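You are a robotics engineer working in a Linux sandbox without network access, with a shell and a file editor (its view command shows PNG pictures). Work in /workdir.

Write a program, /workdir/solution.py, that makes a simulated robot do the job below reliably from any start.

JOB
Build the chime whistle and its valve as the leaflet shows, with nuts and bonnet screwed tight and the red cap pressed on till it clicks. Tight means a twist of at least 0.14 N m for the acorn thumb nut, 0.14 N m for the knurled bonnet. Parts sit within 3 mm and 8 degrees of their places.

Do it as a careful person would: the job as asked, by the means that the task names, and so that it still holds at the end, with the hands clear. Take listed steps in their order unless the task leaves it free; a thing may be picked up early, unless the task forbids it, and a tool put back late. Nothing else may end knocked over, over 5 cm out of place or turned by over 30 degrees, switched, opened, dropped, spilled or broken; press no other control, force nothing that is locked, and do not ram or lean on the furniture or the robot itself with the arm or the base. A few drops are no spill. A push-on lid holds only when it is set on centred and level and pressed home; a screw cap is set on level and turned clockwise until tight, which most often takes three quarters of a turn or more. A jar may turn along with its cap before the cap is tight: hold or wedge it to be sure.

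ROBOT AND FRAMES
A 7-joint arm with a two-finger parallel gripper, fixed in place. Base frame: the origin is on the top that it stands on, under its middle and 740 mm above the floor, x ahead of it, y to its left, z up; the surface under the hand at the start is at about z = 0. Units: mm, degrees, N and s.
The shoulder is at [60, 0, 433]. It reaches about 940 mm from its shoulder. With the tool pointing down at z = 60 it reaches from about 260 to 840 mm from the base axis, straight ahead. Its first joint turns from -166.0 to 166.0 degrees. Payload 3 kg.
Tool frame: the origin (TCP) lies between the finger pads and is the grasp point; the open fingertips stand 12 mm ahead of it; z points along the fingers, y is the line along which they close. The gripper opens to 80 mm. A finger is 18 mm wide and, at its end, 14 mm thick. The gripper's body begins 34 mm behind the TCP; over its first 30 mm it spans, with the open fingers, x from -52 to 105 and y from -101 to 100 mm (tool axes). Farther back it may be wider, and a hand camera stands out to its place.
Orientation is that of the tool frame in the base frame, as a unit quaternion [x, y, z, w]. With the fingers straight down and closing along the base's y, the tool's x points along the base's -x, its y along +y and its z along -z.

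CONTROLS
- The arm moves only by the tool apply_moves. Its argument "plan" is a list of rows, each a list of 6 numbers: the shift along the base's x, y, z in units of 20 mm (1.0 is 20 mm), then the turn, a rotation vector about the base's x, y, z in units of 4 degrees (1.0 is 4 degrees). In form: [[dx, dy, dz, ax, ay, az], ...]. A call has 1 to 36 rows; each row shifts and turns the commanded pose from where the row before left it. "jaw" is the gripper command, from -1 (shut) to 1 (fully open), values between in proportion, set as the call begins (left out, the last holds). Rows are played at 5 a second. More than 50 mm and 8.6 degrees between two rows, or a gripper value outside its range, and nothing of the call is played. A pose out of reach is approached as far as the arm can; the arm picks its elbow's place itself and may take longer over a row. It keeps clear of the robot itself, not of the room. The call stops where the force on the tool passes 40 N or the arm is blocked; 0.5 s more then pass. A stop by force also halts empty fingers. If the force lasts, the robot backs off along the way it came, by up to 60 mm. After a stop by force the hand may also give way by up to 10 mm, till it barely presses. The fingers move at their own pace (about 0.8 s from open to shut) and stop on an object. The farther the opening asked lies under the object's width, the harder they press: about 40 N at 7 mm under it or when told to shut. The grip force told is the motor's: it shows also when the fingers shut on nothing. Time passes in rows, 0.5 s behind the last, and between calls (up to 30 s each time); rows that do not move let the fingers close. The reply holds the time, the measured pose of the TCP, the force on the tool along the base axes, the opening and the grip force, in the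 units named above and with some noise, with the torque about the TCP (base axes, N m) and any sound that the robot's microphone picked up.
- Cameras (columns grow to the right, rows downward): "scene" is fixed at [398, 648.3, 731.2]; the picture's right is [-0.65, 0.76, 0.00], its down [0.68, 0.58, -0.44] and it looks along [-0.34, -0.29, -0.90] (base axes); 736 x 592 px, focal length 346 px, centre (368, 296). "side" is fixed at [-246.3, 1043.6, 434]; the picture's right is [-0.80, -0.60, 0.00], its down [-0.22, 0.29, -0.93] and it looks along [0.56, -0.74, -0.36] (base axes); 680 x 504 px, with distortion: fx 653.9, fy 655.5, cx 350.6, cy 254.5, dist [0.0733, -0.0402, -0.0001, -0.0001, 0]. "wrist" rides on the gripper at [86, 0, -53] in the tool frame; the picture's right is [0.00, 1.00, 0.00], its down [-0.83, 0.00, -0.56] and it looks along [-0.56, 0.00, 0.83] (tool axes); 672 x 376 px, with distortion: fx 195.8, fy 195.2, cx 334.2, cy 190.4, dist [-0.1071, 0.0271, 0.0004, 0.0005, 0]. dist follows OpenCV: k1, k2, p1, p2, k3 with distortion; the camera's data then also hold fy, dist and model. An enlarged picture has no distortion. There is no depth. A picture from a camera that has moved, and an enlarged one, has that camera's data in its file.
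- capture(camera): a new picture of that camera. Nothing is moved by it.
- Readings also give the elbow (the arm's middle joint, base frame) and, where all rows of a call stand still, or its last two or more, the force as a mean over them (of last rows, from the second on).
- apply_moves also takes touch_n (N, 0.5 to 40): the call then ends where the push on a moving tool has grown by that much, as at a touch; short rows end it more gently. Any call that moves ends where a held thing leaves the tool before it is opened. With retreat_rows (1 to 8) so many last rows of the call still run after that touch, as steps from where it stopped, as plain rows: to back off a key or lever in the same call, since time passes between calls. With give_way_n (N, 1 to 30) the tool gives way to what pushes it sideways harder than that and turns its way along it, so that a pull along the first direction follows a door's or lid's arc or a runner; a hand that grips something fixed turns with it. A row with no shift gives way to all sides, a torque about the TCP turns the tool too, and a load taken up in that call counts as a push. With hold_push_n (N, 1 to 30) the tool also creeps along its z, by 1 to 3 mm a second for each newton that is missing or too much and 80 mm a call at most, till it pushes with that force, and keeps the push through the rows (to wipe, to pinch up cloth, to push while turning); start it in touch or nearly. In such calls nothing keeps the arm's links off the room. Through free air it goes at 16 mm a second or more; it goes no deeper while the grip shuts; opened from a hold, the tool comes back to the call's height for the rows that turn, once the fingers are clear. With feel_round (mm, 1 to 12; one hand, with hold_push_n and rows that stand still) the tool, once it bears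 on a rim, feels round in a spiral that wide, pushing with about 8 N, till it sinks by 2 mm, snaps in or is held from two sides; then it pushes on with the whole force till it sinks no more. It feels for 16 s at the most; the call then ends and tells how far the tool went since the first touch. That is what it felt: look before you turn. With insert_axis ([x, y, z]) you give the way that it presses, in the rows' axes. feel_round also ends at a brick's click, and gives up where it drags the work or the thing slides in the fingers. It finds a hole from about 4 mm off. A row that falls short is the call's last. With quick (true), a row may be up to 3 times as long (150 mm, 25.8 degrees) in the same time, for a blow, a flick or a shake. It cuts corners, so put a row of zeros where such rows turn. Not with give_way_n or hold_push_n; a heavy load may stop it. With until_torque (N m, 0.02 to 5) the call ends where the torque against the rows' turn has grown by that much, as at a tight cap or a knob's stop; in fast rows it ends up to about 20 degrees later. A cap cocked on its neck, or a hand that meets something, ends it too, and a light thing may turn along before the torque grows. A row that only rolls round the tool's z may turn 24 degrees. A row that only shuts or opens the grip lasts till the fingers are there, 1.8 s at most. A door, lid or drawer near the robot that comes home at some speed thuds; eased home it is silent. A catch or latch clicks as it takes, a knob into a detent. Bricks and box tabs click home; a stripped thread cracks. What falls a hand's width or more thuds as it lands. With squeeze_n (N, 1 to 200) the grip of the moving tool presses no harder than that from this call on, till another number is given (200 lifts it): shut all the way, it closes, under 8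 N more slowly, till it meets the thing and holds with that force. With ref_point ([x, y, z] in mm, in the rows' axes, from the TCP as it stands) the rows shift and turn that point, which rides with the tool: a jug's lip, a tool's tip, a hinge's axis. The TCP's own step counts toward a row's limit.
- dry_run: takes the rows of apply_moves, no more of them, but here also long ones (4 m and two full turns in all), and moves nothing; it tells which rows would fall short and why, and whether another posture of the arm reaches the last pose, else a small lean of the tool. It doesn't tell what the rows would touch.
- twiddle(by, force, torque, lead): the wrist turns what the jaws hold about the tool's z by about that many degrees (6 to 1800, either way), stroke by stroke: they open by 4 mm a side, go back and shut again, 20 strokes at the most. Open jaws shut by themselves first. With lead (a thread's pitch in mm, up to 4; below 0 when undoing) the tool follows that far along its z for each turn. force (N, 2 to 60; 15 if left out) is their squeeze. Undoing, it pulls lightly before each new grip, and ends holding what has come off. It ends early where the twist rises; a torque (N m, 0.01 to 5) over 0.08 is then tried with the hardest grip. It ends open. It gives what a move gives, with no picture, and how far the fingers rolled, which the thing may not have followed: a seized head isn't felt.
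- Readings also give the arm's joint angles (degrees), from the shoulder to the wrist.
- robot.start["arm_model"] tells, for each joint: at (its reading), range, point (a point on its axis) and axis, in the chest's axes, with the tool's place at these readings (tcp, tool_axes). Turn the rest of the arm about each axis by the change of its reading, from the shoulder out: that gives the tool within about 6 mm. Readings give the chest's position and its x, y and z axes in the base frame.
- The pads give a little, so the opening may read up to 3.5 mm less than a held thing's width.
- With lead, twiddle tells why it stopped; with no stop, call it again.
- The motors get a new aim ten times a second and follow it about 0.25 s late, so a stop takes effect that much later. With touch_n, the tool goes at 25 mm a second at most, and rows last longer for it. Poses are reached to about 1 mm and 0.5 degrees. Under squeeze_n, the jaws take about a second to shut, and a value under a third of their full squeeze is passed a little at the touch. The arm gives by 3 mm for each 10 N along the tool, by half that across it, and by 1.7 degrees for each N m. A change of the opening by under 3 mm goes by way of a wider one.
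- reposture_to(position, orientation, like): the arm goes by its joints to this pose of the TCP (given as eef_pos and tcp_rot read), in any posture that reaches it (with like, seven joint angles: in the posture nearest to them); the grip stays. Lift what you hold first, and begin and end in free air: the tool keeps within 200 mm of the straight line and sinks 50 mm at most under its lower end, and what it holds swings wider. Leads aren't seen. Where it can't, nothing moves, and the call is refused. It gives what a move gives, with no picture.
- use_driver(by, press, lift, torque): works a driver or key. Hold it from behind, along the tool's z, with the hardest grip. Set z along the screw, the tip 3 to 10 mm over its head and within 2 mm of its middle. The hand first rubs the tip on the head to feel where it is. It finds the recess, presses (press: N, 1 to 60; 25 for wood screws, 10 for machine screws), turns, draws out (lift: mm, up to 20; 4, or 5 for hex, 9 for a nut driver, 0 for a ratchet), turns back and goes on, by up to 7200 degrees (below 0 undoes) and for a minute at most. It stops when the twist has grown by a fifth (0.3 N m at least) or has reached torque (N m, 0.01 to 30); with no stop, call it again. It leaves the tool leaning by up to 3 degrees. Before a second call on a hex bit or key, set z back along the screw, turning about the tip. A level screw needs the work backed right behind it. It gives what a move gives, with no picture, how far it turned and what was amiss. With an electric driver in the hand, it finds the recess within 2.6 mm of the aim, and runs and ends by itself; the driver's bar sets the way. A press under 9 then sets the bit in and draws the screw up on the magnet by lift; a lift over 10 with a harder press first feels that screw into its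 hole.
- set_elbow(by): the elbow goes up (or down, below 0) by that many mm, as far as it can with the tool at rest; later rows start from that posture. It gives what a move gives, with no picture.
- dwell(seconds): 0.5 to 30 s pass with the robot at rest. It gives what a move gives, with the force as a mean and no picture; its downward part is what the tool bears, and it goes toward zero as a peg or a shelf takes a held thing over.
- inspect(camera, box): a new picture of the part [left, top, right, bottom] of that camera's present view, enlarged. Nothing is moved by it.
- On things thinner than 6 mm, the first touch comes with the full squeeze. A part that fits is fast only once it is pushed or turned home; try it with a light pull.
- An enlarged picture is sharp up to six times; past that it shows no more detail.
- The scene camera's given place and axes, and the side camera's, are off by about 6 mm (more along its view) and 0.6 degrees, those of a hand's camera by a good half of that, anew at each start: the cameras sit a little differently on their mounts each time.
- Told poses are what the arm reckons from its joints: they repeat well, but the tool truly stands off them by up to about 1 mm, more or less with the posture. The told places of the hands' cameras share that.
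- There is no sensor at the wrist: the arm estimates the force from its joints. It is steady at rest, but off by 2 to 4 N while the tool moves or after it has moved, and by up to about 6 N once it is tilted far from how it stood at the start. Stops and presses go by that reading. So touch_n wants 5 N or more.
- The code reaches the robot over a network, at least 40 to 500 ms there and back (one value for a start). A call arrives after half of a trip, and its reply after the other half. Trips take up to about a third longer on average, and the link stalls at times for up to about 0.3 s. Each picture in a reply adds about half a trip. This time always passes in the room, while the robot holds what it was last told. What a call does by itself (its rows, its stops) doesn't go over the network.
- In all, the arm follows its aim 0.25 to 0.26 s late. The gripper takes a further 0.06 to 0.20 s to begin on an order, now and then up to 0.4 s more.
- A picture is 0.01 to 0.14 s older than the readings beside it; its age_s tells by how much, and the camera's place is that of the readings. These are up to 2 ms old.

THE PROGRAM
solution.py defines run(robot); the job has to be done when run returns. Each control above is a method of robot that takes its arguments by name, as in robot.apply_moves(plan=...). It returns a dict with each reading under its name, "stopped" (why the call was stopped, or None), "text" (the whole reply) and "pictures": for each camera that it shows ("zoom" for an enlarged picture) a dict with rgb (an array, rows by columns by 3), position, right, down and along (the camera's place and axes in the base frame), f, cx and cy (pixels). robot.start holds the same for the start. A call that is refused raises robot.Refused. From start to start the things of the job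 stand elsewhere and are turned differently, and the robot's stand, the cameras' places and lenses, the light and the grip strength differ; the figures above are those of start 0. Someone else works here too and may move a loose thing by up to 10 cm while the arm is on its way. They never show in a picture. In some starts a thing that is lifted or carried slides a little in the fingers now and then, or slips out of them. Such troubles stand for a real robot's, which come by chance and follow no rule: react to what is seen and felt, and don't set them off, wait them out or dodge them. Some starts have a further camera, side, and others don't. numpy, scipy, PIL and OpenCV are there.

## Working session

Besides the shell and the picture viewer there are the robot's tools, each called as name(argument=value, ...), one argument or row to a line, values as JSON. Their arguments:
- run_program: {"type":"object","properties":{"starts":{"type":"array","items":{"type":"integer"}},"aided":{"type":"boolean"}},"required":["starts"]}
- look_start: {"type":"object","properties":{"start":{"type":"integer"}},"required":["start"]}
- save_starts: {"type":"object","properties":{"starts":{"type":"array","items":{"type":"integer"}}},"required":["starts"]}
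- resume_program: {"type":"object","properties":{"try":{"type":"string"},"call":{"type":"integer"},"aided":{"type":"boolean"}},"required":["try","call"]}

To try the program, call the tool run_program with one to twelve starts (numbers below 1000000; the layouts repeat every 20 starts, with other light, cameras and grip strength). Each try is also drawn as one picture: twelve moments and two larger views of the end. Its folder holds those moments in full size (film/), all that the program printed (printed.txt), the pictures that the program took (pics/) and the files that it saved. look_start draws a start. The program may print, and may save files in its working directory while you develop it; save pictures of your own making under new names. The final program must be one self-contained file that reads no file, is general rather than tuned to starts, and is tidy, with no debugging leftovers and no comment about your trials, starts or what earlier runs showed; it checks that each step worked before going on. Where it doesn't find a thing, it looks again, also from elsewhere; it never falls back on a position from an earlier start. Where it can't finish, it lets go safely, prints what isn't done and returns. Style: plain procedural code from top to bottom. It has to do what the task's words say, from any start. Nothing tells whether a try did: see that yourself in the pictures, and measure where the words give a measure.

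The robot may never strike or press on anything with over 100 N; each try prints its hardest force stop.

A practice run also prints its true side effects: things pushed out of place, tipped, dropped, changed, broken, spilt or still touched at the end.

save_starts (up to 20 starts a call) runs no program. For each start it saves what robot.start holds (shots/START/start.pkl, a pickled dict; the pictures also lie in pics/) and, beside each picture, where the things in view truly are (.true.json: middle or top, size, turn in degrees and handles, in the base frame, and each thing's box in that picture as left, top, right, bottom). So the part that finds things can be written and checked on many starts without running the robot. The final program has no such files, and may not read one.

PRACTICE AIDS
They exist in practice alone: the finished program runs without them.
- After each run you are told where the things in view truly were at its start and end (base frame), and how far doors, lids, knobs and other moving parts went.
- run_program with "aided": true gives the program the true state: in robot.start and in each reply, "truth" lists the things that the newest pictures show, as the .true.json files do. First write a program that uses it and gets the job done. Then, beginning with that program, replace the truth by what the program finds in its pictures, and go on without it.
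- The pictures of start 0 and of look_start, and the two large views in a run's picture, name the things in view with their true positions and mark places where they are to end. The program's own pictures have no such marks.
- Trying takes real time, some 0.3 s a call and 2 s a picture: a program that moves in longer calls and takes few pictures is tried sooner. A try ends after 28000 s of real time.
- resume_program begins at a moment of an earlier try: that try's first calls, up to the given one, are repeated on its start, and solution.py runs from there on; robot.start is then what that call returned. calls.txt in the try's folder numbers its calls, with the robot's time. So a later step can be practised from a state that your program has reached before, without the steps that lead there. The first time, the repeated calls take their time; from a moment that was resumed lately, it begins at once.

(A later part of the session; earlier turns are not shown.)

```bash
cd /workdir && cat src/47_parts.py src/50_motion.py
```

```text
# ---------------------------------------------------------------- finding the parts

def ground_under(cell, point):
    on_board = any(np.all(np.abs(relative(board, point)[:2]) < BOARD[1, :2]) for board in cell['boards'])
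    return BOARD[1, 2] if on_board else 0.0


def resting(name, spot, axis, ground):
    """A part with its middle over a spot and its lowest point on the ground."""
    shape = SHAPES[name]
    lowest_point = (shape['profile'][:, 1] * axis[2] - shape['profile'][:, 0] * np.hypot(*axis[:2])).min()
    return dict(name=name, axis=axis, foot=np.append(spot[:2] - axis[:2] * shape['height'] / 2, ground - lowest_point))


def can_rest(cell, part, ground):
    """Whether a part's middle is over a board, if it is on one, or else the part is clear of the boards."""
    points = surface(part) if ground == 0 else middle(part)[None] * [1, 1, 0] + 5 * UP
    inside = -min([box_distance(relative(board, points), BOARD[0] - 99 * UP, BOARD[1] + 99 * UP * (ground > 0)).min()
                   for board in cell['boards']], default=99)
    return inside < 2 if ground == 0 else inside > -1


def stances(shape):
    """The directions that the axis of a part at rest can have."""
    axes = [UP] + list(pointing(np.arange(0, 360, 15), shape['rest']))
    return axes + [-UP] * (shape['kind'] in ('chamber', 'bell', 'bonnet', 'cap'))


def bodies(part):
    """The convex pieces of a part, as points."""
    frame = frame_about(part['axis'])
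    return [part['foot'] + ring @ frame.T for ring in SHAPES[part['name']]['rings']]


def free_ground(cell, view):
    """A mask of the pixels that show neither the hand nor any of the big things."""
    mask = uncovered(view).copy()
    big = [box_edges(STAND[0] - 8, STAND[1] + 8, 40)[0]]
    if cell['leaflet'] is not None:
        sheet = box_edges(LEAFLET[0] - [5, 8, 5], LEAFLET[1] + 8, 40)[0] @ turn(1, LEAFLET_LEAN).T
        big.append(placed(cell['leaflet'], np.vstack([sheet, corners(*EASEL) * [1, 1, 0]])))
    pieces = [corners(low - 2, high + 2) for low, high in (PLATE, BAR + [(0, 0, 0), (32, 0, 0)])]
    pieces += [foot + ring * [1.3, 1.3, 1.02] for shape, foot in FITTINGS for ring in shape['rings']]
    pieces += [body + 2 * unit(body - middle(part)) for part in cell['built'] for body in bodies(part)]
    for body in big + [placed(cell['manifold'], piece) for piece in pieces]:
        paint(view, mask, body, 0)
    return mask


def flatten(cell, view):
    """What a picture shows, laid out on the table top at one millimetre a pixel."""
    height, width = view['rgb'].shape[:2]
    rim = at_height(view, np.array([(0, 0), (width, 0), (0, height), (width, height)]), 0)[:, :2]
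    centre = at_height(view, np.array([width, height]) / 2, 0)[:2]
    origin, end = np.maximum(rim.min(0), centre - 380) - 70, np.minimum(rim.max(0), centre + 380) + 70
    x, y = np.meshgrid(*[np.arange(a, b) for a, b in zip(origin, end)])
    pixels = project(view, np.dstack([x, y, 0 * x]))
    known = (sample(free_ground(cell, view), pixels) > 0.99) & (sample(cell['table'], (np.dstack([x, y]) - MAP[0, 0]) / MAP_STEP) > 0.5)
    flat = dict(view=view, origin=origin, known=known.astype(np.float32))
    for colour, (least, most) in COLOURS.items():
        mask = sample(colours(cell, view)[colour], pixels)
        stretch = (mask > 0.2) | (colour != 'brass') & ~in_picture(view, pixels, 1)
        expanse = cv2.morphologyEx(stretch.astype(np.uint8), cv2.MORPH_OPEN, disc(most))
        mask *= 1 - cv2.dilate(expanse * in_picture(view, pixels, 1), disc(9))
        flat[colour] = cv2.morphologyEx(mask * known, cv2.MORPH_CLOSE, disc(least + 2))
    flat['steel'] *= 1 - cv2.dilate(np.maximum(flat['brass'], flat['red']), disc(5))
    return flat


def silhouette(flat, part):
    """The patch of table that a part hides, as a small mask and the place of its corner."""
    eye = flat['view']['p']
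    shadows = [eye[:2] + (body - eye)[:, :2] * eye[2] / (eye[2] - body[:, 2:]) - flat['origin'] for body in bodies(part)]
    corner = np.floor(np.vstack(shadows).min(0)).astype(int) - 5
    mask = np.zeros((np.vstack(shadows).max(0).astype(int) - corner + 7)[::-1].clip(1, 400), np.float32)
    for shadow in shadows:
        cv2.fillConvexPoly(mask, cv2.convexHull(np.rint((shadow - corner) * 8).astype(np.int32)), 1, cv2.LINE_8, 3)
    return mask, corner


def window(image, corner, size):
    """A piece of an image, with zeros where it reaches beyond the image."""
    return cv2.warpAffine(image, np.array([[1, 0, -corner[0]], [0, 1, -corner[1]]], float), (int(size[1]), int(size[0])))


def coverage(flat, part):
    """How much of a part's outline is in sight, is filled by its colour, and is overrun by it."""
    mask, corner = silhouette(flat, part)
    colour, known = (window(flat[key], corner, mask.shape) for key in (SHAPES[part['name']]['colour'], 'known'))
    rim = (cv2.dilate(mask, np.ones((7, 7))) - cv2.dilate(mask, np.ones((3, 3)))) * known
    seen = (mask * known).sum()
    return seen / mask.sum(), (mask * known * colour).sum() / (seen + 1), (rim * colour).sum() / (rim.sum() + 1)


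def match_outline(cell, flat, colour, name, axis, spot, reach):
    """Shifts a part by up to reach mm to where its outline covers most of a colour."""
    part = resting(name, spot, axis, ground_under(cell, spot))
    mask, corner = silhouette(flat, part)
    gains = cv2.matchTemplate(window(colour, corner - reach, np.add(mask.shape, 2 * reach)), mask, cv2.TM_CCORR)
    shift = np.array(np.unravel_index(gains.argmax(), gains.shape)[::-1]) - reach
    return gains.max(), spot + np.append(shift, 0) * (1 - middle(part)[2] / flat['view']['p'][2])


def fit_resting(views, name, spot, axis, ground, spans):
    """Fits the place of a part at rest, and the direction of one that lies on its side."""
    def pose_of(values):
        part = resting(name, spot + np.append(values[:2], 0), pointing(heading(axis) + values[2], angle_between(axis, UP) + values[3]), ground)
        return part['foot'], part['axis']
    prior = [3, 3, 10, SHAPES[name]['sway']] if abs(axis[2]) < 0.99 else [3, 3, 0.01, 0.01]
    values, support, _ = fit_edges(views, part_model(SHAPES[name], pose_of), np.zeros(4), prior, spans)
    foot, axis = pose_of(values)
    return dict(name=name, foot=foot, axis=axis), support


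def settle(cell, flat, name, axis, spot, spans=(2, 1.3, 0.8, 0.5, 0.4)):
    """Fits a resting part to a picture's edges; its merit tells how well it explains the picture."""
    best, first = dict(merit=-1), ground_under(cell, spot)
    ray = middle(resting(name, spot, axis, first)) - flat['view']['p']
    for ground in {ground_under(cell, spot + 9 * np.append(way, 0)) for way in CIRCLE[::3]}:
        part, support = fit_resting([flat['view']], name, spot + ray * (ground - first) / ray[2], axis, ground, spans)
        seen, filled, overrun = coverage(flat, part)
        merit = min(support / SHAPES[name]['crisp'], max(support, 0.7)) * min(1, filled / SHAPES[name]['filled']) * (1 - overrun) * min(1, seen + 0.15)
        merit *= (1 if can_rest(cell, part, ground) else 0.75) * (1 if axis[2] > 0.99 else 0.92)
        if merit > best['merit']:
            best = dict(part, merit=merit, seen=seen)
    return best


def identify(cell, flat, colour, blob):
    """The part that best explains a patch of one colour."""
    rows, columns = np.nonzero(blob)
    gains, eye = {}, flat['view']['p']
    centre = np.append(flat['origin'] + [columns.mean(), rows.mean()], 0)
    reach, guesses = int(min(max(np.ptp(rows), np.ptp(columns)) / 2, 45)) + 6, []
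    for name, shape in SHAPES.items():
        if shape['colour'] == colour:
            gains[name] = (flat[colour] - 0.45 * shape['filled']) * flat['known']
            for axis in stances(shape):
                spot = centre + (eye - centre) * middle(resting(name, centre, axis, ground_under(cell, centre)))[2] / eye[2]
                score, spot = match_outline(cell, flat, gains[name], name, axis, spot * [1, 1, 0], reach)
                guesses.append((score * (1.1 if axis[2] > 0.99 else 1), spot, name, axis))
    guesses.sort(key=lambda guess: -guess[0])
    tried, best = [], dict(merit=0)
    for score, spot, name, axis in guesses:
        sure = best['merit'] > SURE + 0.1
        if len(tried) >= (8 if sure else 14) or score < (0.7 if sure else 0.3) * guesses[0][0]:
            break
        if all(name != other or np.dot(axis, way) < 0.8 for other, way in tried):
            tried.append((name, axis))
            part = settle(cell, flat, name, axis, match_outline(cell, flat, gains[name], name, axis, spot, 6)[1])
            best = max(best, part, key=lambda found: found['merit'])
    return best


def blobs(flat, colour):
    """The patches of one colour that nothing accounts for yet, the largest first."""
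    mask = cv2.morphologyEx((flat[colour] * flat['known'] > 0.4).astype(np.uint8), cv2.MORPH_OPEN, disc(COLOURS[colour][0]))
    _, labels, stats, _ = cv2.connectedComponentsWithStats(mask)
    return [labels == k for k in 1 + np.argsort(-stats[1:, 4]) if stats[k, 4] > (30 if colour == 'steel' else 100)]


def account_for(flat, part):
    mask, corner = silhouette(flat, part)
    flat['known'] *= 1 - window(cv2.dilate(mask, np.ones((7, 7))), -corner, flat['known'].shape)


def parts_in(cell, flat):
    """The parts in a picture that nothing accounts for yet."""
    found = []
    for colour in COLOURS:
        for blob in blobs(flat, colour)[:8]:
            for _ in range(4):
                rest = [piece for piece in blobs(flat, colour) if (piece & blob).any()]
                part = identify(cell, flat, colour, rest[0]) if rest else dict(merit=0)
                if part['merit'] < DOUBTFUL:
                    break
                found.append(part)
                account_for(flat, part)
    return found
# ---------------------------------------------------------------- moving and looking

class Trouble(Exception):
    """A step did not go as planned."""


class NoWay(Trouble):
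    """No way was found for a move, and nothing has moved."""


def note(cell, reply):
    cell['p'], cell['R'] = np.array(reply['eef_pos'], float), Rotation.from_quat(reply['tcp_rot']).as_matrix()
    cell['joints'], cell['opening'] = np.array(reply['joint angles'], float), reply['opening']
    cell['aim'], cell['gripping'] = (cell['p'], cell['R']), reply['grasp_force'] > 5


def send(cell, control, **arguments):
    """Calls a control, takes its readings in, and notices when a held part has gone."""
    reply = getattr(cell['robot'], control)(**arguments)
    if 'eef_pos' in reply:
        note(cell, reply)
        cell['clicked'] |= 'click' in reply['text'].lower()
        hold = cell['held']
        if hold is not None and cell['opening'] < 1.5:
            cell['held'], cell['lost'] = None, (hold['name'], cell['p'])
            raise Trouble(f"the {hold['name']} slipped out of the fingers")
        if hold is not None and not hold.get('unsure') and abs(cell['opening'] - hold['gap']) > 2.5:
            hold['unsure'] = True
            raise Trouble(f"the {hold['name']} has shifted in the fingers")
    return reply


def slide(cell, p, R=None, speed=120.0, rest=1, **options):
    """Moves the tool along a straight line, at about speed mm/s, and lets it come to rest."""
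    start, start_R = cell['aim']
    R = start_R if R is None else R
    shift, twist = p - start, spin_of(R @ start_R.T)
    count = int(np.clip(np.ceil(max(np.linalg.norm(shift) * 5 / speed, np.linalg.norm(twist) / 8)), 1, 36 - rest))
    row = np.concatenate([shift / 20, twist / 4]) / count
    reply = send(cell, 'apply_moves', plan=[row.tolist()] * count + [[0.0] * 6] * rest, **options)
    if not reply['stopped'] and np.linalg.norm(cell['p'] - p) < 5:
        cell['aim'] = p, R
    elif "row's line" in (reply['stopped'] or ''):
        cell['aim'] = start + unit(shift) * np.dot(cell['p'] - start, unit(shift)), R
    return reply


def go(cell, p, R=None, speed=120.0, **options):
    """A straight move through free air that has to arrive."""
    reply = slide(cell, p, R, speed, **options)
    if reply['stopped'] or np.linalg.norm(cell['p'] - p) > 3:
        raise Trouble(f"a move fell short ({reply['stopped']})")


def set_jaws(cell, opening, **options):
    return slide(cell, *cell['aim'], rest=0, jaw=float(np.clip(opening / 40 - 1, -1, 1)), **options)


def carried(cell, p, R):
    return np.zeros((0, 3)) if cell['held'] is None else p + surface(cell['held']) @ R.T


def lowest(cell, p, R):
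    """The height of the lowest point of the hand and of what it holds."""
    return np.vstack([p + hand_model(80)[1] @ R.T, carried(cell, p, R)])[:, 2].min()


def pose_is_clear(cell, room, p, R, margin):
    load = carried(cell, p, R)[::5]
    if len(load) and min(block_distance(room, load).min(), cdist(load, room[1][::3]).min(initial=99)) < margin:
        return False
    return hand_clearance(room, p, R, cell['opening']) > margin


def sweep_is_clear(cell, room, first, last):
    postures = np.linspace(first, last, int(np.abs(last - first).max() / 5) + 3)
    origins, frames = forward(postures)
    return arm_clearance(room, postures).min() > 0 and all(
        lowest(cell, p, R) > 100 and pose_is_clear(cell, room, p, R, 14) for p, R in zip(origins[:, -1], frames[:, -1]))


def raised(cell, room, p, R, posture, height):
    """A pose from which nothing of the hand hangs below height, reached from p on a free line."""
    rise = height - lowest(cell, p, R)
    if rise < 10:
        return p, posture
    outward = unit((p - SHOULDER) * [1, 1, 0])
    for drift in (0, 0.4, -0.4, 0.9, -0.9):
        top = p + rise * (UP + drift * outward)
        found = posture_for(room, top, R, posture, 0.03)
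        if found and found[1] < 12 and all(hand_clearance(room, q, R, cell['opening']) > 0 for q in np.linspace(p, top, 6)[1:]):
            return top, found[0]
    return None


def swing(cell, posture):
    """Goes to a posture by the joints, in stretches that stay close to the way that was checked."""
    first = cell['joints']
    count = int(np.ceil(np.max(np.abs(posture - first) / [65, 50, 70, 50, 90, 70, 200])))
    for step in np.linspace(first, posture, count + 1)[1:]:
        origins, frames = forward(step)
        try:
            reply = send(cell, 'reposture_to', position=origins[-1].tolist(), like=step.tolist(),
                         orientation=Rotation.from_matrix(frames[-1]).as_quat().tolist())
        except cell['robot'].Refused as refusal:
            raise Trouble(f'the arm cannot go there ({refusal})')
        if reply['stopped']:
            raise Trouble(f"the arm was stopped ({reply['stopped']})")
        cell['aim'] = origins[-1], frames[-1]


def travel(cell, p, R, posture, rest=2, opening=None):
    """Goes up, across above everything, and down to a pose in free air, setting the fingers at the last."""
    room = room_of(cell)
    jaws = {} if opening is None else dict(jaw=opening / 40 - 1)
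    if np.trace(R.T @ cell['R']) > 2.9 and np.linalg.norm(p - cell['p']) < 120 and np.abs(posture - cell['joints']).max() < 40:
        if all(pose_is_clear(cell, room, q, R, 8) for q in np.linspace(cell['p'], p, 6)[1:]):
            return go(cell, p, R, speed=160, rest=2, **jaws)
    for direct in (True, False):
        for height in (110, 180, 250, 330):
            start, end = raised(cell, room, cell['p'], cell['R'], cell['joints'], height), raised(cell, room, p, R, posture, height)
            if start is None or end is None:
                continue
            between = (start[1] + end[1]) / 2
            stops = [end[1]] if direct else [np.array([between[0], -15, 0, 135, 0, 60, between[6]]), end[1]]
            if all(sweep_is_clear(cell, room, a, b) for a, b in zip([start[1]] + stops, stops)):
                if np.linalg.norm(start[0] - cell['p']) > 5:
                    slide(cell, start[0], speed=160, rest=0)
                for stop in stops:
                    swing(cell, stop)
                if rest or np.linalg.norm(end[0] - p) > 5:
                    go(cell, p, R, speed=160, rest=rest, **jaws)
                return
    raise NoWay('no free way there')


def camera_at(cell, p, R):
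    """The wrist camera as it would stand with the tool at a pose."""
    offset, axes = cell['mount']
    return correct(dict(cell['lens'], told_p=p + R @ offset, told_R=axes @ R.T, tool=(p, R, cell['opening'])), cell['error'])


def photograph(cell, box=None):
    if box is None:
        view = as_view(send(cell, 'capture', camera='wrist')['pictures']['wrist'])
    else:
        view = as_view(send(cell, 'inspect', camera='wrist', box=[int(round(v)) for v in box])['pictures']['zoom'])
    offset, axes = cell['mount']
    R = view['told_R'].T @ axes
    view['tool'] = (view['told_p'] - R @ offset, R, cell['opening'])
    return correct(view, cell['error'])


def look_at(cell, points, pad):
    """An enlarged picture from the wrist of the points and pad mm around them."""
    pixels = project(camera_at(cell, cell['p'], cell['R']), (points[:, None] + pad * np.vstack([np.eye(3), -np.eye(3)])).reshape(-1, 3))
    size = np.array(cell['lens']['rgb'].shape[1::-1])
    low = np.clip(pixels.min(0), 0, size - 40)
    return photograph(cell, [*low, *np.clip(pixels.max(0), low + 40, size)])
```

```bash
cd /workdir && cat src/55_survey.py src/60_plan.py
```

```text
# ---------------------------------------------------------------- surveying the table

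def look_around(cell, azimuths, reach):
    """Wide pictures from high above the table."""
    views = []
    for azimuth in sorted(azimuths, reverse=heading(cell['p'] - SHOULDER) > 0):
        p, R = SHOULDER * [1, 1, 0] + turn(2, azimuth) @ [reach, 0, 430], tool_frame(azimuth + 180, 14)
        swing(cell, posture_for(room_of(cell), p, R, cell['joints'])[0])
        views.append(photograph(cell))
    return views


def manifold_points(cell):
    return placed(cell['manifold'], np.vstack([corners(*PLATE), list(STUDS.values())]))


def calibrate(cell):
    """Measures the manifold from several sides, and with it how the camera sits on the hand."""
    pose, room, views = cell['manifold'], room_of(cell), []
    outline_points = np.vstack([manifold_points(cell), placed(pose, [(92, 0, 140)])])
    for side, along in ((90, 0), (180, -70), (180, 70), (270, 0))[::1 if cell['joints'][6] < -45 else -1]:
        R = tool_frame(heading(pose - SHOULDER) + side)
        for z in (205, 245, 290):
            p = placed(pose, [along, 0, z]) + 15 * R[:, 0]
            found = posture_for(room, p, R, cell['joints'])
            if found and hand_clearance(room, p, R, 80) > 22:
                travel(cell, p, R, found[0])
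                views.append(look_at(cell, outline_points, 14))
                break
    fits = [fit_manifold(cell, views, pose + [0, 0, flip], [6, 6, 3, 0.01, 3, 3, 8, 0.4, 0.4, 0.4], [10, 8, 6, 4, 3, 2, 1.5, 1, 0.7, 0.5, 0.4])
            for flip in (0, 180)]
    values, support, _ = max(fits, key=lambda fit: fit[1])
    if support < 0.45:
        raise Trouble('the manifold could not be measured')
    cell['manifold'], cell['error'] = values[:3], values[4:]


def survey_furniture(cell):
    """Finds the manifold, the leaflet, the wall and the boards."""
    views = []
    for azimuths, reach in (((-60, 0, 60), 350), ((-90, -30, 30, 90), 400)):
        views += look_around(cell, azimuths, reach)
        cell['green'] = table_colour(views)
        cell['manifold'] = find_manifold(cell, views, near(SHOULDER, 850), 0.7)
        if cell['manifold'] is not None:
            break
    else:
        raise Trouble('the manifold was not found')
    find_furniture(cell, views)
    calibrate(cell)
    for view in views:
        correct(view, cell['error'])
    if cell['leaflet'] is not None:
        cell['leaflet'] = fit_leaflet(views, cell['leaflet'], [7, 5, 3, 2])
    cell['boards'] = [fit_board(views, board, [8, 8, 3], [8, 5, 3, 2, 1.5]) for board in cell['boards']]
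    return views


def specks(cell, views):
    """A map of where wide pictures show small things of the parts' colours."""
    tint = np.minimum(sum(from_above(cell, views, colour, 15) for colour in COLOURS), 1)
    beside = box_distance(relative(cell['manifold'], np.dstack([MAP, np.zeros(MAP.shape[:2])])), *PLATE) > 12
    return (0.02 + cv2.morphologyEx(tint, cv2.MORPH_TOPHAT, disc(13)) * cv2.erode(cell['table'], disc(7))) * beside


def in_sight(room, spot, eye):
    """Whether neither the furniture nor the robot's own column stands between a spot and the eye."""
    ray = spot + np.linspace(0.12, 0.9, 24)[:, None] * (eye - spot)
    return block_distance(room, ray).min() > 3 and np.linalg.norm((ray - SHOULDER)[:, :2], axis=1).min() > 110


def stand_over(cell, spot, distance):
    """Brings the camera to look aslant at a spot, from a side that it has not yet been seen from."""
    room, ways = room_of(cell), []
    earlier = [eye - spot for target, eye in cell['looks'] if np.linalg.norm(target - spot) < 130]
    for azimuth in heading(spot - SHOULDER) + np.arange(0, 360, 30):
        for slant in (28, 15, 42):
            R, eye = tool_frame(azimuth, 18 - slant), spot + distance * pointing(azimuth, slant)
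            p = eye - R @ cell['mount'][0]
            if in_sight(room, spot, eye) and hand_clearance(room, p, R, 80) > 20:
                found = posture_for(room, p, R, cell['joints'], 0.006)
                if found and found[1] < 12:
                    repeats = sum(3 * np.exp(-angle_between(eye - spot, other) / 25) for other in earlier)
                    ways.append((found[1] + abs(slant - 28) / 12 + repeats, p, R, found[0]))
    for _, p, R, posture in sorted(ways, key=lambda way: way[0])[:4]:
        try:
            travel(cell, p, R, posture, rest=0)
        except NoWay:
            continue
        cell['looks'].append((spot, p + R @ cell['mount'][0]))
        return True
    return False


def merge(cell, part):
    """Enters a newly seen part, unless one that was seen better stands in its place."""
    rivals = [other for other in cell['loose'] if overlap(part, other)]
    if all(other['merit'] < part['merit'] for other in rivals):
        cell['loose'] = [other for other in cell['loose'] if not overlap(part, other)] + [part]


def overlap(part, other):
    cores = [thing['foot'] + np.linspace(0.15, 0.85, 7)[:, None] * SHAPES[thing['name']]['height'] * thing['axis'] for thing in (part, other)]
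    return cdist(*cores).min() < 0.33 * sum(SHAPES[thing['name']]['grips'][0][1] for thing in (part, other)) + 2


def explain(cell, view):
    """Lays a picture out, forgets the parts that have gone from it and strikes out those surely in it."""
    cell['boards'] = [fit_board([view], board, [3, 3, 0.3], [3, 2, 1.5, 1]) for board in cell['boards']]
    flat, kept = flatten(cell, view), []
    for part in cell['loose']:
        seen, filled, _ = coverage(flat, part) if in_picture(view, project(view, middle(part)), -150) else (0, 1, 0)
        if seen < 0.7 or filled > 0.55 * SHAPES[part['name']]['filled']:
            kept += [part]
    cell['loose'], flat['shown'] = kept, flat['known'].copy()
    for part in kept:
        if part['merit'] > SURE and in_picture(view, project(view, middle(part)), -150):
            account_for(flat, part)
    return flat


def examine(cell, box):
    """Looks at a part of the camera's field, and closely at whatever is new there. Gives a map of what was seen."""
    flat = explain(cell, photograph(cell, box))
    for colour in COLOURS:
        for blob in blobs(flat, colour)[:9]:
            if (blob * flat['known']).sum() > 0.5 * blob.sum():
                spots = flat['origin'] + np.argwhere(blob)[::5, ::-1]
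                close = explain(cell, look_at(cell, np.column_stack([spots, np.zeros(len(spots))]), 30))
                for part in parts_in(cell, close):
                    if part['seen'] > 0.6:
                        merge(cell, part)
                    if part['seen'] > 0.85:
                        account_for(flat, part)
    return sample(cv2.blur(flat['shown'], (31, 31)), MAP - flat['origin'])


def missing(cell, names):
    """Whether any part of these names is still to be found. Where one is, doubles become doubtful."""
    known = [part['name'] for part in cell['built'] + [part for part in cell['loose'] if part['merit'] > SURE]]
    spare = {name: known.count(name) - sum(step['name'] == name for step in STEPS) for name in SHAPES}
    if all(spare[name] >= 0 for name in names):
        return False
    for part in cell['loose']:
        if spare[part['name']] > 0:
            part['merit'] = min(part['merit'], SURE)
    return True


def search(cell, names, interest, looks):
    """Looks over the table, where it is of most interest first, until the named parts are accounted for."""
    table = cell['table'] * near(SHOULDER, 900) * ~near(SHOULDER, 110)
    interest, first = interest * table, len(cell['looks'])
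    for _ in range(looks):
        if not missing(cell, names):
            return
        worth = cv2.GaussianBlur(interest, (0, 0), 80 / MAP_STEP) * table
        doubt = 0.6 * worth.max()
        for part in cell['loose']:
            tries = sum(np.linalg.norm(spot - part['foot']) < 60 for spot, _ in cell['looks'][first:])
            worth += (SURE - 0.2 < part['merit'] <= SURE) * doubt * 0.4 ** tries * near(part['foot'], 8)
        spot = np.append(MAP.reshape(-1, 2)[worth.argmax()], 15)
        seen = examine(cell, TILE) if stand_over(cell, spot, 350) else 0
        interest = interest * (1 - 0.9 * seen) * (1 - 0.5 * near(spot, 100))
# ---------------------------------------------------------------- planning grasps

def crowding(clearance):
    return 3 * np.exp(-clearance / 2.5)


def hold_of(name, lean, grip, ahead):
    """A part in the tool frame, gripped at a height up its axis that lies ahead mm in front of the TCP."""
    axis = tool_frame(0, lean)[2]
    return dict(name=name, axis=axis, foot=ahead * UP - grip[0] * axis, width=grip[1], pivot=ahead * UP)


def lean_of(hold):
    return np.degrees(np.arctan2(hold['axis'][0], -hold['axis'][2]))


def fits_hand(hold):
    boxes = hand_model(int(np.ceil(hold['width'])))[0]
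    gaps = box_distance(surface(hold)[:, None], boxes[:, 0], boxes[:, 1]).min(0)
    return gaps[:2].min() > -0.4 and gaps[2:].min() > 1.5


def upright_frame(hold, azimuth):
    """The tool's orientation that makes a held part stand upright, the camera towards azimuth."""
    R = tool_frame(azimuth, lean_of(hold))
    return spin(np.degrees(np.cross(R @ hold['axis'], UP))) @ R


def hidden_by_hand(view, hold, points):
    p, R, _ = view['tool']
    hidden = behind_hand(view, points)
    return hidden if hold is None else hidden | behind_part(SHAPES[hold['name']], p + R @ hold['foot'], R @ hold['axis'], points, view['p'])


def viewpoint(cell, room, hold, R, step, posture):
    """A place near a step's seat from which the wrist camera sees it past the fingers and the held part."""
    tip = placed(cell['manifold'], step['over'])
    around = tip + corners((-7, -7, -min(10, step['bare'])), (7, 7, 0))
    forwards = unit(np.cross(UP, R[:, 1]))
    for up, back in ((22, 0), (22, 18), (38, 0), (25, 40), (50, 20), (30, 65), (60, 45), (25, -30), (50, -40), (80, 0), (90, 50), (90, -50)):
        p = tip + up * UP - back * forwards - R @ hold['foot']
        view = dict(camera_at(cell, p, R), tool=(p, R, hold['width']))
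        if in_picture(view, project(view, around), 25).all() and not hidden_by_hand(view, hold, around).any():
            load = p + surface(hold) @ R.T
            ray = tip + np.arange(25, 120, 6)[:, None] * unit(view['p'] - tip)
            clear = min(hand_clearance(room, p, R, 40), cdist(np.vstack([load[::3], ray]), room[1]).min(), block_distance(room, load).min())
            found = clear > 8 and posture_for(room, p, R, posture, 0.03)
            if found and found[1] < 9:
                return p, found[0]
    return None


def plan_placing(cell, room, hold, step):
    """The best way to bring a held part down on its seat, or None."""
    opening = hold['width'] + 8
    tip = placed(cell['manifold'], step['over'])
    drops = np.arange(0, step['drop'] + 1, 2)
    stud = hold['foot'] + (step['over'][2] - step['home'] - np.add.outer(drops, np.arange(0, 60, 2)))[..., None] * hold['axis']
    palm = hand_model(int(np.ceil(opening)))[0][6:]
    drops = drops[box_distance(stud[:, :, None], palm[:, 0], palm[:, 1]).min((1, 2)) > 3][:6]
    ways = {}
    for k in range(24):
        azimuth = cell['manifold'][2] + 15 * k - 5
        R = upright_frame(hold, azimuth)
        home = tip * [1, 1, 0] + step['home'] * UP - R @ hold['foot']
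        for drop in drops:
            if hand_clearance(room, home + drop * UP, R, opening) > (0.5 if drop == drops[-1] else 2.5):
                clearance = min(hand_clearance(room, home + (drop + up) * UP, R, opening) for up in (0, 15, 35, 60))
                found = clearance > 0.5 and posture_for(room, home + drop * UP, R, cell['joints'])
                if found:
                    cost = found[1] + crowding(clearance) + drop / 40 + tried_before(cell, home, R)
                    ways[k] = dict(cost=cost, azimuth=azimuth, drop=drop, R=R, posture=found[0])
                break
    if 'tight' in step:
        for k, way in ways.items():
            clockwise = next(n for n in range(1, 10) if n == 9 or (k - n) % 24 not in ways)
            way['cost'] += 0.3 * (9 - min(clockwise, (way['posture'][6] - LIMITS[6, 0]) / 15))
    for way in sorted(ways.values(), key=lambda way: way['cost']):
        found = viewpoint(cell, room, hold, way['R'], step, way['posture'])
        if found:
            return dict(way, view=found[0], posture=found[1])
    return None


def tried_before(cell, p, R):
    """A cost for doing again what has not worked."""
    return sum(2.0 for q, S in cell['tried'] if np.linalg.norm(p - q) < 25 and np.trace(R.T @ S) > 2.75)


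def grasps(part):
    """The ways to take hold of a part, the handiest first: cost, key, hold and the tool's orientation."""
    shape, tilt = SHAPES[part['name']], angle_between(part['axis'], UP)
    lying = turn(2, heading(part['axis'])) @ turn(1, tilt)
    leans = [0, 10, -12, 20, -20, 32, -32, 45, 60] if tilt < 8 else [154, 157, 161, 168, 180, -136, -145] if tilt > 160 else range(-72, 130, 8)
    found = []
    for lean in leans:
        frames = lying @ tool_frame(np.arange(0, 360, 15), lean)
        slant, roll = np.degrees(np.arccos(-frames[:, 2, 2].clip(-1, 1))), np.degrees(np.arcsin(np.abs(frames[:, 2, 1]).clip(0, 1)))
        usable = (slant < 66) & (roll < 35)
        for rank, grip in enumerate(shape['grips']):
            for ahead in (0, 3, 6, 8):
                hold = hold_of(part['name'], lean, grip, ahead)
                if usable.any() and fits_hand(hold):
                    cost = abs(lean) / (25 if lean > 0 else 15) + (slant / 35) ** 2 + (roll / 18) ** 2 + 0.4 * rank + (ahead / 7) ** 2
                    cost += 0.15 * abs(lean - 154) * (tilt > 160 and lean > 0)
                    found += [(c, (lean, grip, ahead), hold, R) for c, R in zip(cost[usable], frames[usable])]
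    return sorted(found, key=lambda grasp: grasp[0])


def plan_pick(cell, part, step, pegs=True):
    """The best grasp of a loose part, or None. With a step, the grasp also lets it be put on its seat."""
    room = room_of(cell, part, pegs)
    best, placings = None, {}
    for cost, key, hold, R in grasps(part):
        if best and cost + 1 > best['cost']:
            break
        if key in placings and placings[key] is None:
            continue
        p = part['foot'] - R @ hold['foot']
        way = unit(UP - R[:, 2]) if R[2, 2] > -0.9 else UP
        for spare in (16, 8):
            clearance = hand_clearance(room, p, R, hold['width'] + spare)
            if clearance > 3:
                break
        cost += crowding(clearance) + (16 - spare) / 16 + tried_before(cell, p, R)
        if clearance < 0.6 or (best and cost > best['cost']):
            continue
        low = posture_for(room, p, R, cell['joints'])
        high = low and posture_for(room, p + HOVER * way, R, low[0], 0.03)
        if not high or high[1] > low[1] + 5 or min(hand_clearance(room, p + d * way, R, hold['width'] + spare) for d in (12, 30, HOVER)) < 0.6:
            continue
        ray = np.linspace(middle(part), p + HOVER * way + R @ cell['mount'][0], 16)[2:]
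        cost += low[1] + 2 * ramp(min(cdist(ray, room[1]).min(), block_distance(room, ray).min() + 6), 16, 4)
        if best and cost > best['cost']:
            continue
        if key not in placings:
            placings[key] = plan_placing(cell, room, hold, step) if step else dict(cost=0)
        if placings[key] and (best is None or cost + placings[key]['cost'] < best['cost']):
            best = dict(cost=cost + placings[key]['cost'], hold=hold, key=key, p=p, R=R, way=way, opening=hold['width'] + spare, posture=high[0], room=room)
    return best or (plan_pick(cell, part, step, False) if pegs and ground_under(cell, middle(part)) > 0 else None)


def plan_setting_down(cell, tilt):
    """Where and how to put the held part down on free ground, its axis at tilt from upright; or None."""
    hold, room = cell['held'], room_of(cell)
    spots = MAP[::5, ::5][cv2.erode(cell['table'], disc(49))[::5, ::5] > 0]
    spots = np.array([np.append(spot, ground_under(cell, np.append(spot, 0))) for spot in spots[np.abs(np.linalg.norm(spots - SHOULDER[:2], axis=1) - 470) < 170]])
    free = np.minimum(cdist(spots[:, :2], room[1][::3, :2]).min(1), block_distance(room, spots + 70 * UP) + 60 * (block_distance(room, spots + 70 * UP) > 58))
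    for board in cell['boards']:
        free = np.minimum(free, 2 * np.abs(box_distance(relative(board, spots)[:, :2], *BOARD[:, :2])))
    tool_tilt = min(((lean_of(hold) + side * tilt + 180) % 360 - 180 for side in (1, -1)), key=lambda angle: abs(angle - 12))
    ways = []
    for spot in spots[np.argsort(np.linalg.norm(spots - cell['p'], axis=1) / 8 - np.minimum(free, 110))[:12]]:
        for azimuth in range(0, 360, 30):
            R = tool_frame(azimuth, tool_tilt)
            p = resting(hold['name'], spot, R @ hold['axis'], spot[2])['foot'] - R @ hold['foot']
            fall = next((up for up in range(0, 30, 2) if hand_clearance(room, p + up * UP, R, hold['width'] + 10) > 0.6), None)
            found = fall is not None and posture_for(room, p + fall * UP, R, cell['joints'])
            high = found and posture_for(room, p + (fall + HOVER) * UP, R, found[0], 0.03)
            if high:
                ways.append(dict(cost=found[1] + fall / 2 + tried_before(cell, p, R), p=p + fall * UP, R=R, posture=high[0], spot=spot))
        if len(ways) > 5:
            break
    return min(ways, key=lambda way: way['cost'], default=None)


def swung(p, R, centre, angle):
    """A tool pose turned clockwise about the vertical line through a centre."""
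    return centre + turn(2, -angle) @ (p - centre), turn(2, -angle) @ R


def turning_room(room, p, R, centre, opening, posture, way):
    """How far the hand can turn about a vertical line, clockwise (way 1) or back (-1), and its posture then."""
    for angle in range(5, 330, 5):
        q, S = swung(p, R, centre, way * angle)
        rolled = posture - np.eye(7)[6] * 5 * way
        found = (rolled, 0) if R[2, 2] < -0.9995 else posture_for(room, q, S, rolled, 0.1)
        if (not found or np.abs(found[0] - rolled).max() > 12 or not LIMITS[6, 0] + 8 < found[0][6] < LIMITS[6, 1] - 8
                or hand_clearance(room, q, S, opening) < 2):
            break
        posture = found[0]
    return angle - 5, posture


def plan_strokes(cell, step):
    """The hand's pose at the start of the longest screwing stroke that there is room for, or None."""
    room, opening, best = room_of(cell), SHAPES[step['name']]['grips'][0][1] + 7, None
    for tilt in (0, -8, -13, -18, 15, 30):
        for height in step['grip']:
            centre = placed(cell['manifold'], step['over'] * [1, 1, 0] + (step['tight'] + height) * UP)
            for azimuth in (heading(centre - SHOULDER) + 180, cell['manifold'][2], cell['manifold'][2] + 180):
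                R = tool_frame(azimuth, tilt)
                p = centre - 6 * UP - 6 * R[:, 2]
                found = hand_clearance(room, p, R, opening) > 2 and posture_for(room, p, R, cell['joints'])
                if found:
                    ahead, (back, posture) = turning_room(room, p, R, centre, opening, found[0], 1)[0], turning_room(room, p, R, centre, opening, found[0], -1)
                    worth = (ahead + back) * (1 - abs(tilt) / 80) * (1 - (height - step['grip'][0]) / 50)
                    if best is None or worth > best['worth']:
                        best = dict(worth=worth, span=ahead + back, pose=swung(p, R, centre, -back), centre=centre, posture=posture, opening=opening)
                    if best['span'] > 240:
                        return best
        if best and best['span'] > 90:
            break
    return best
```

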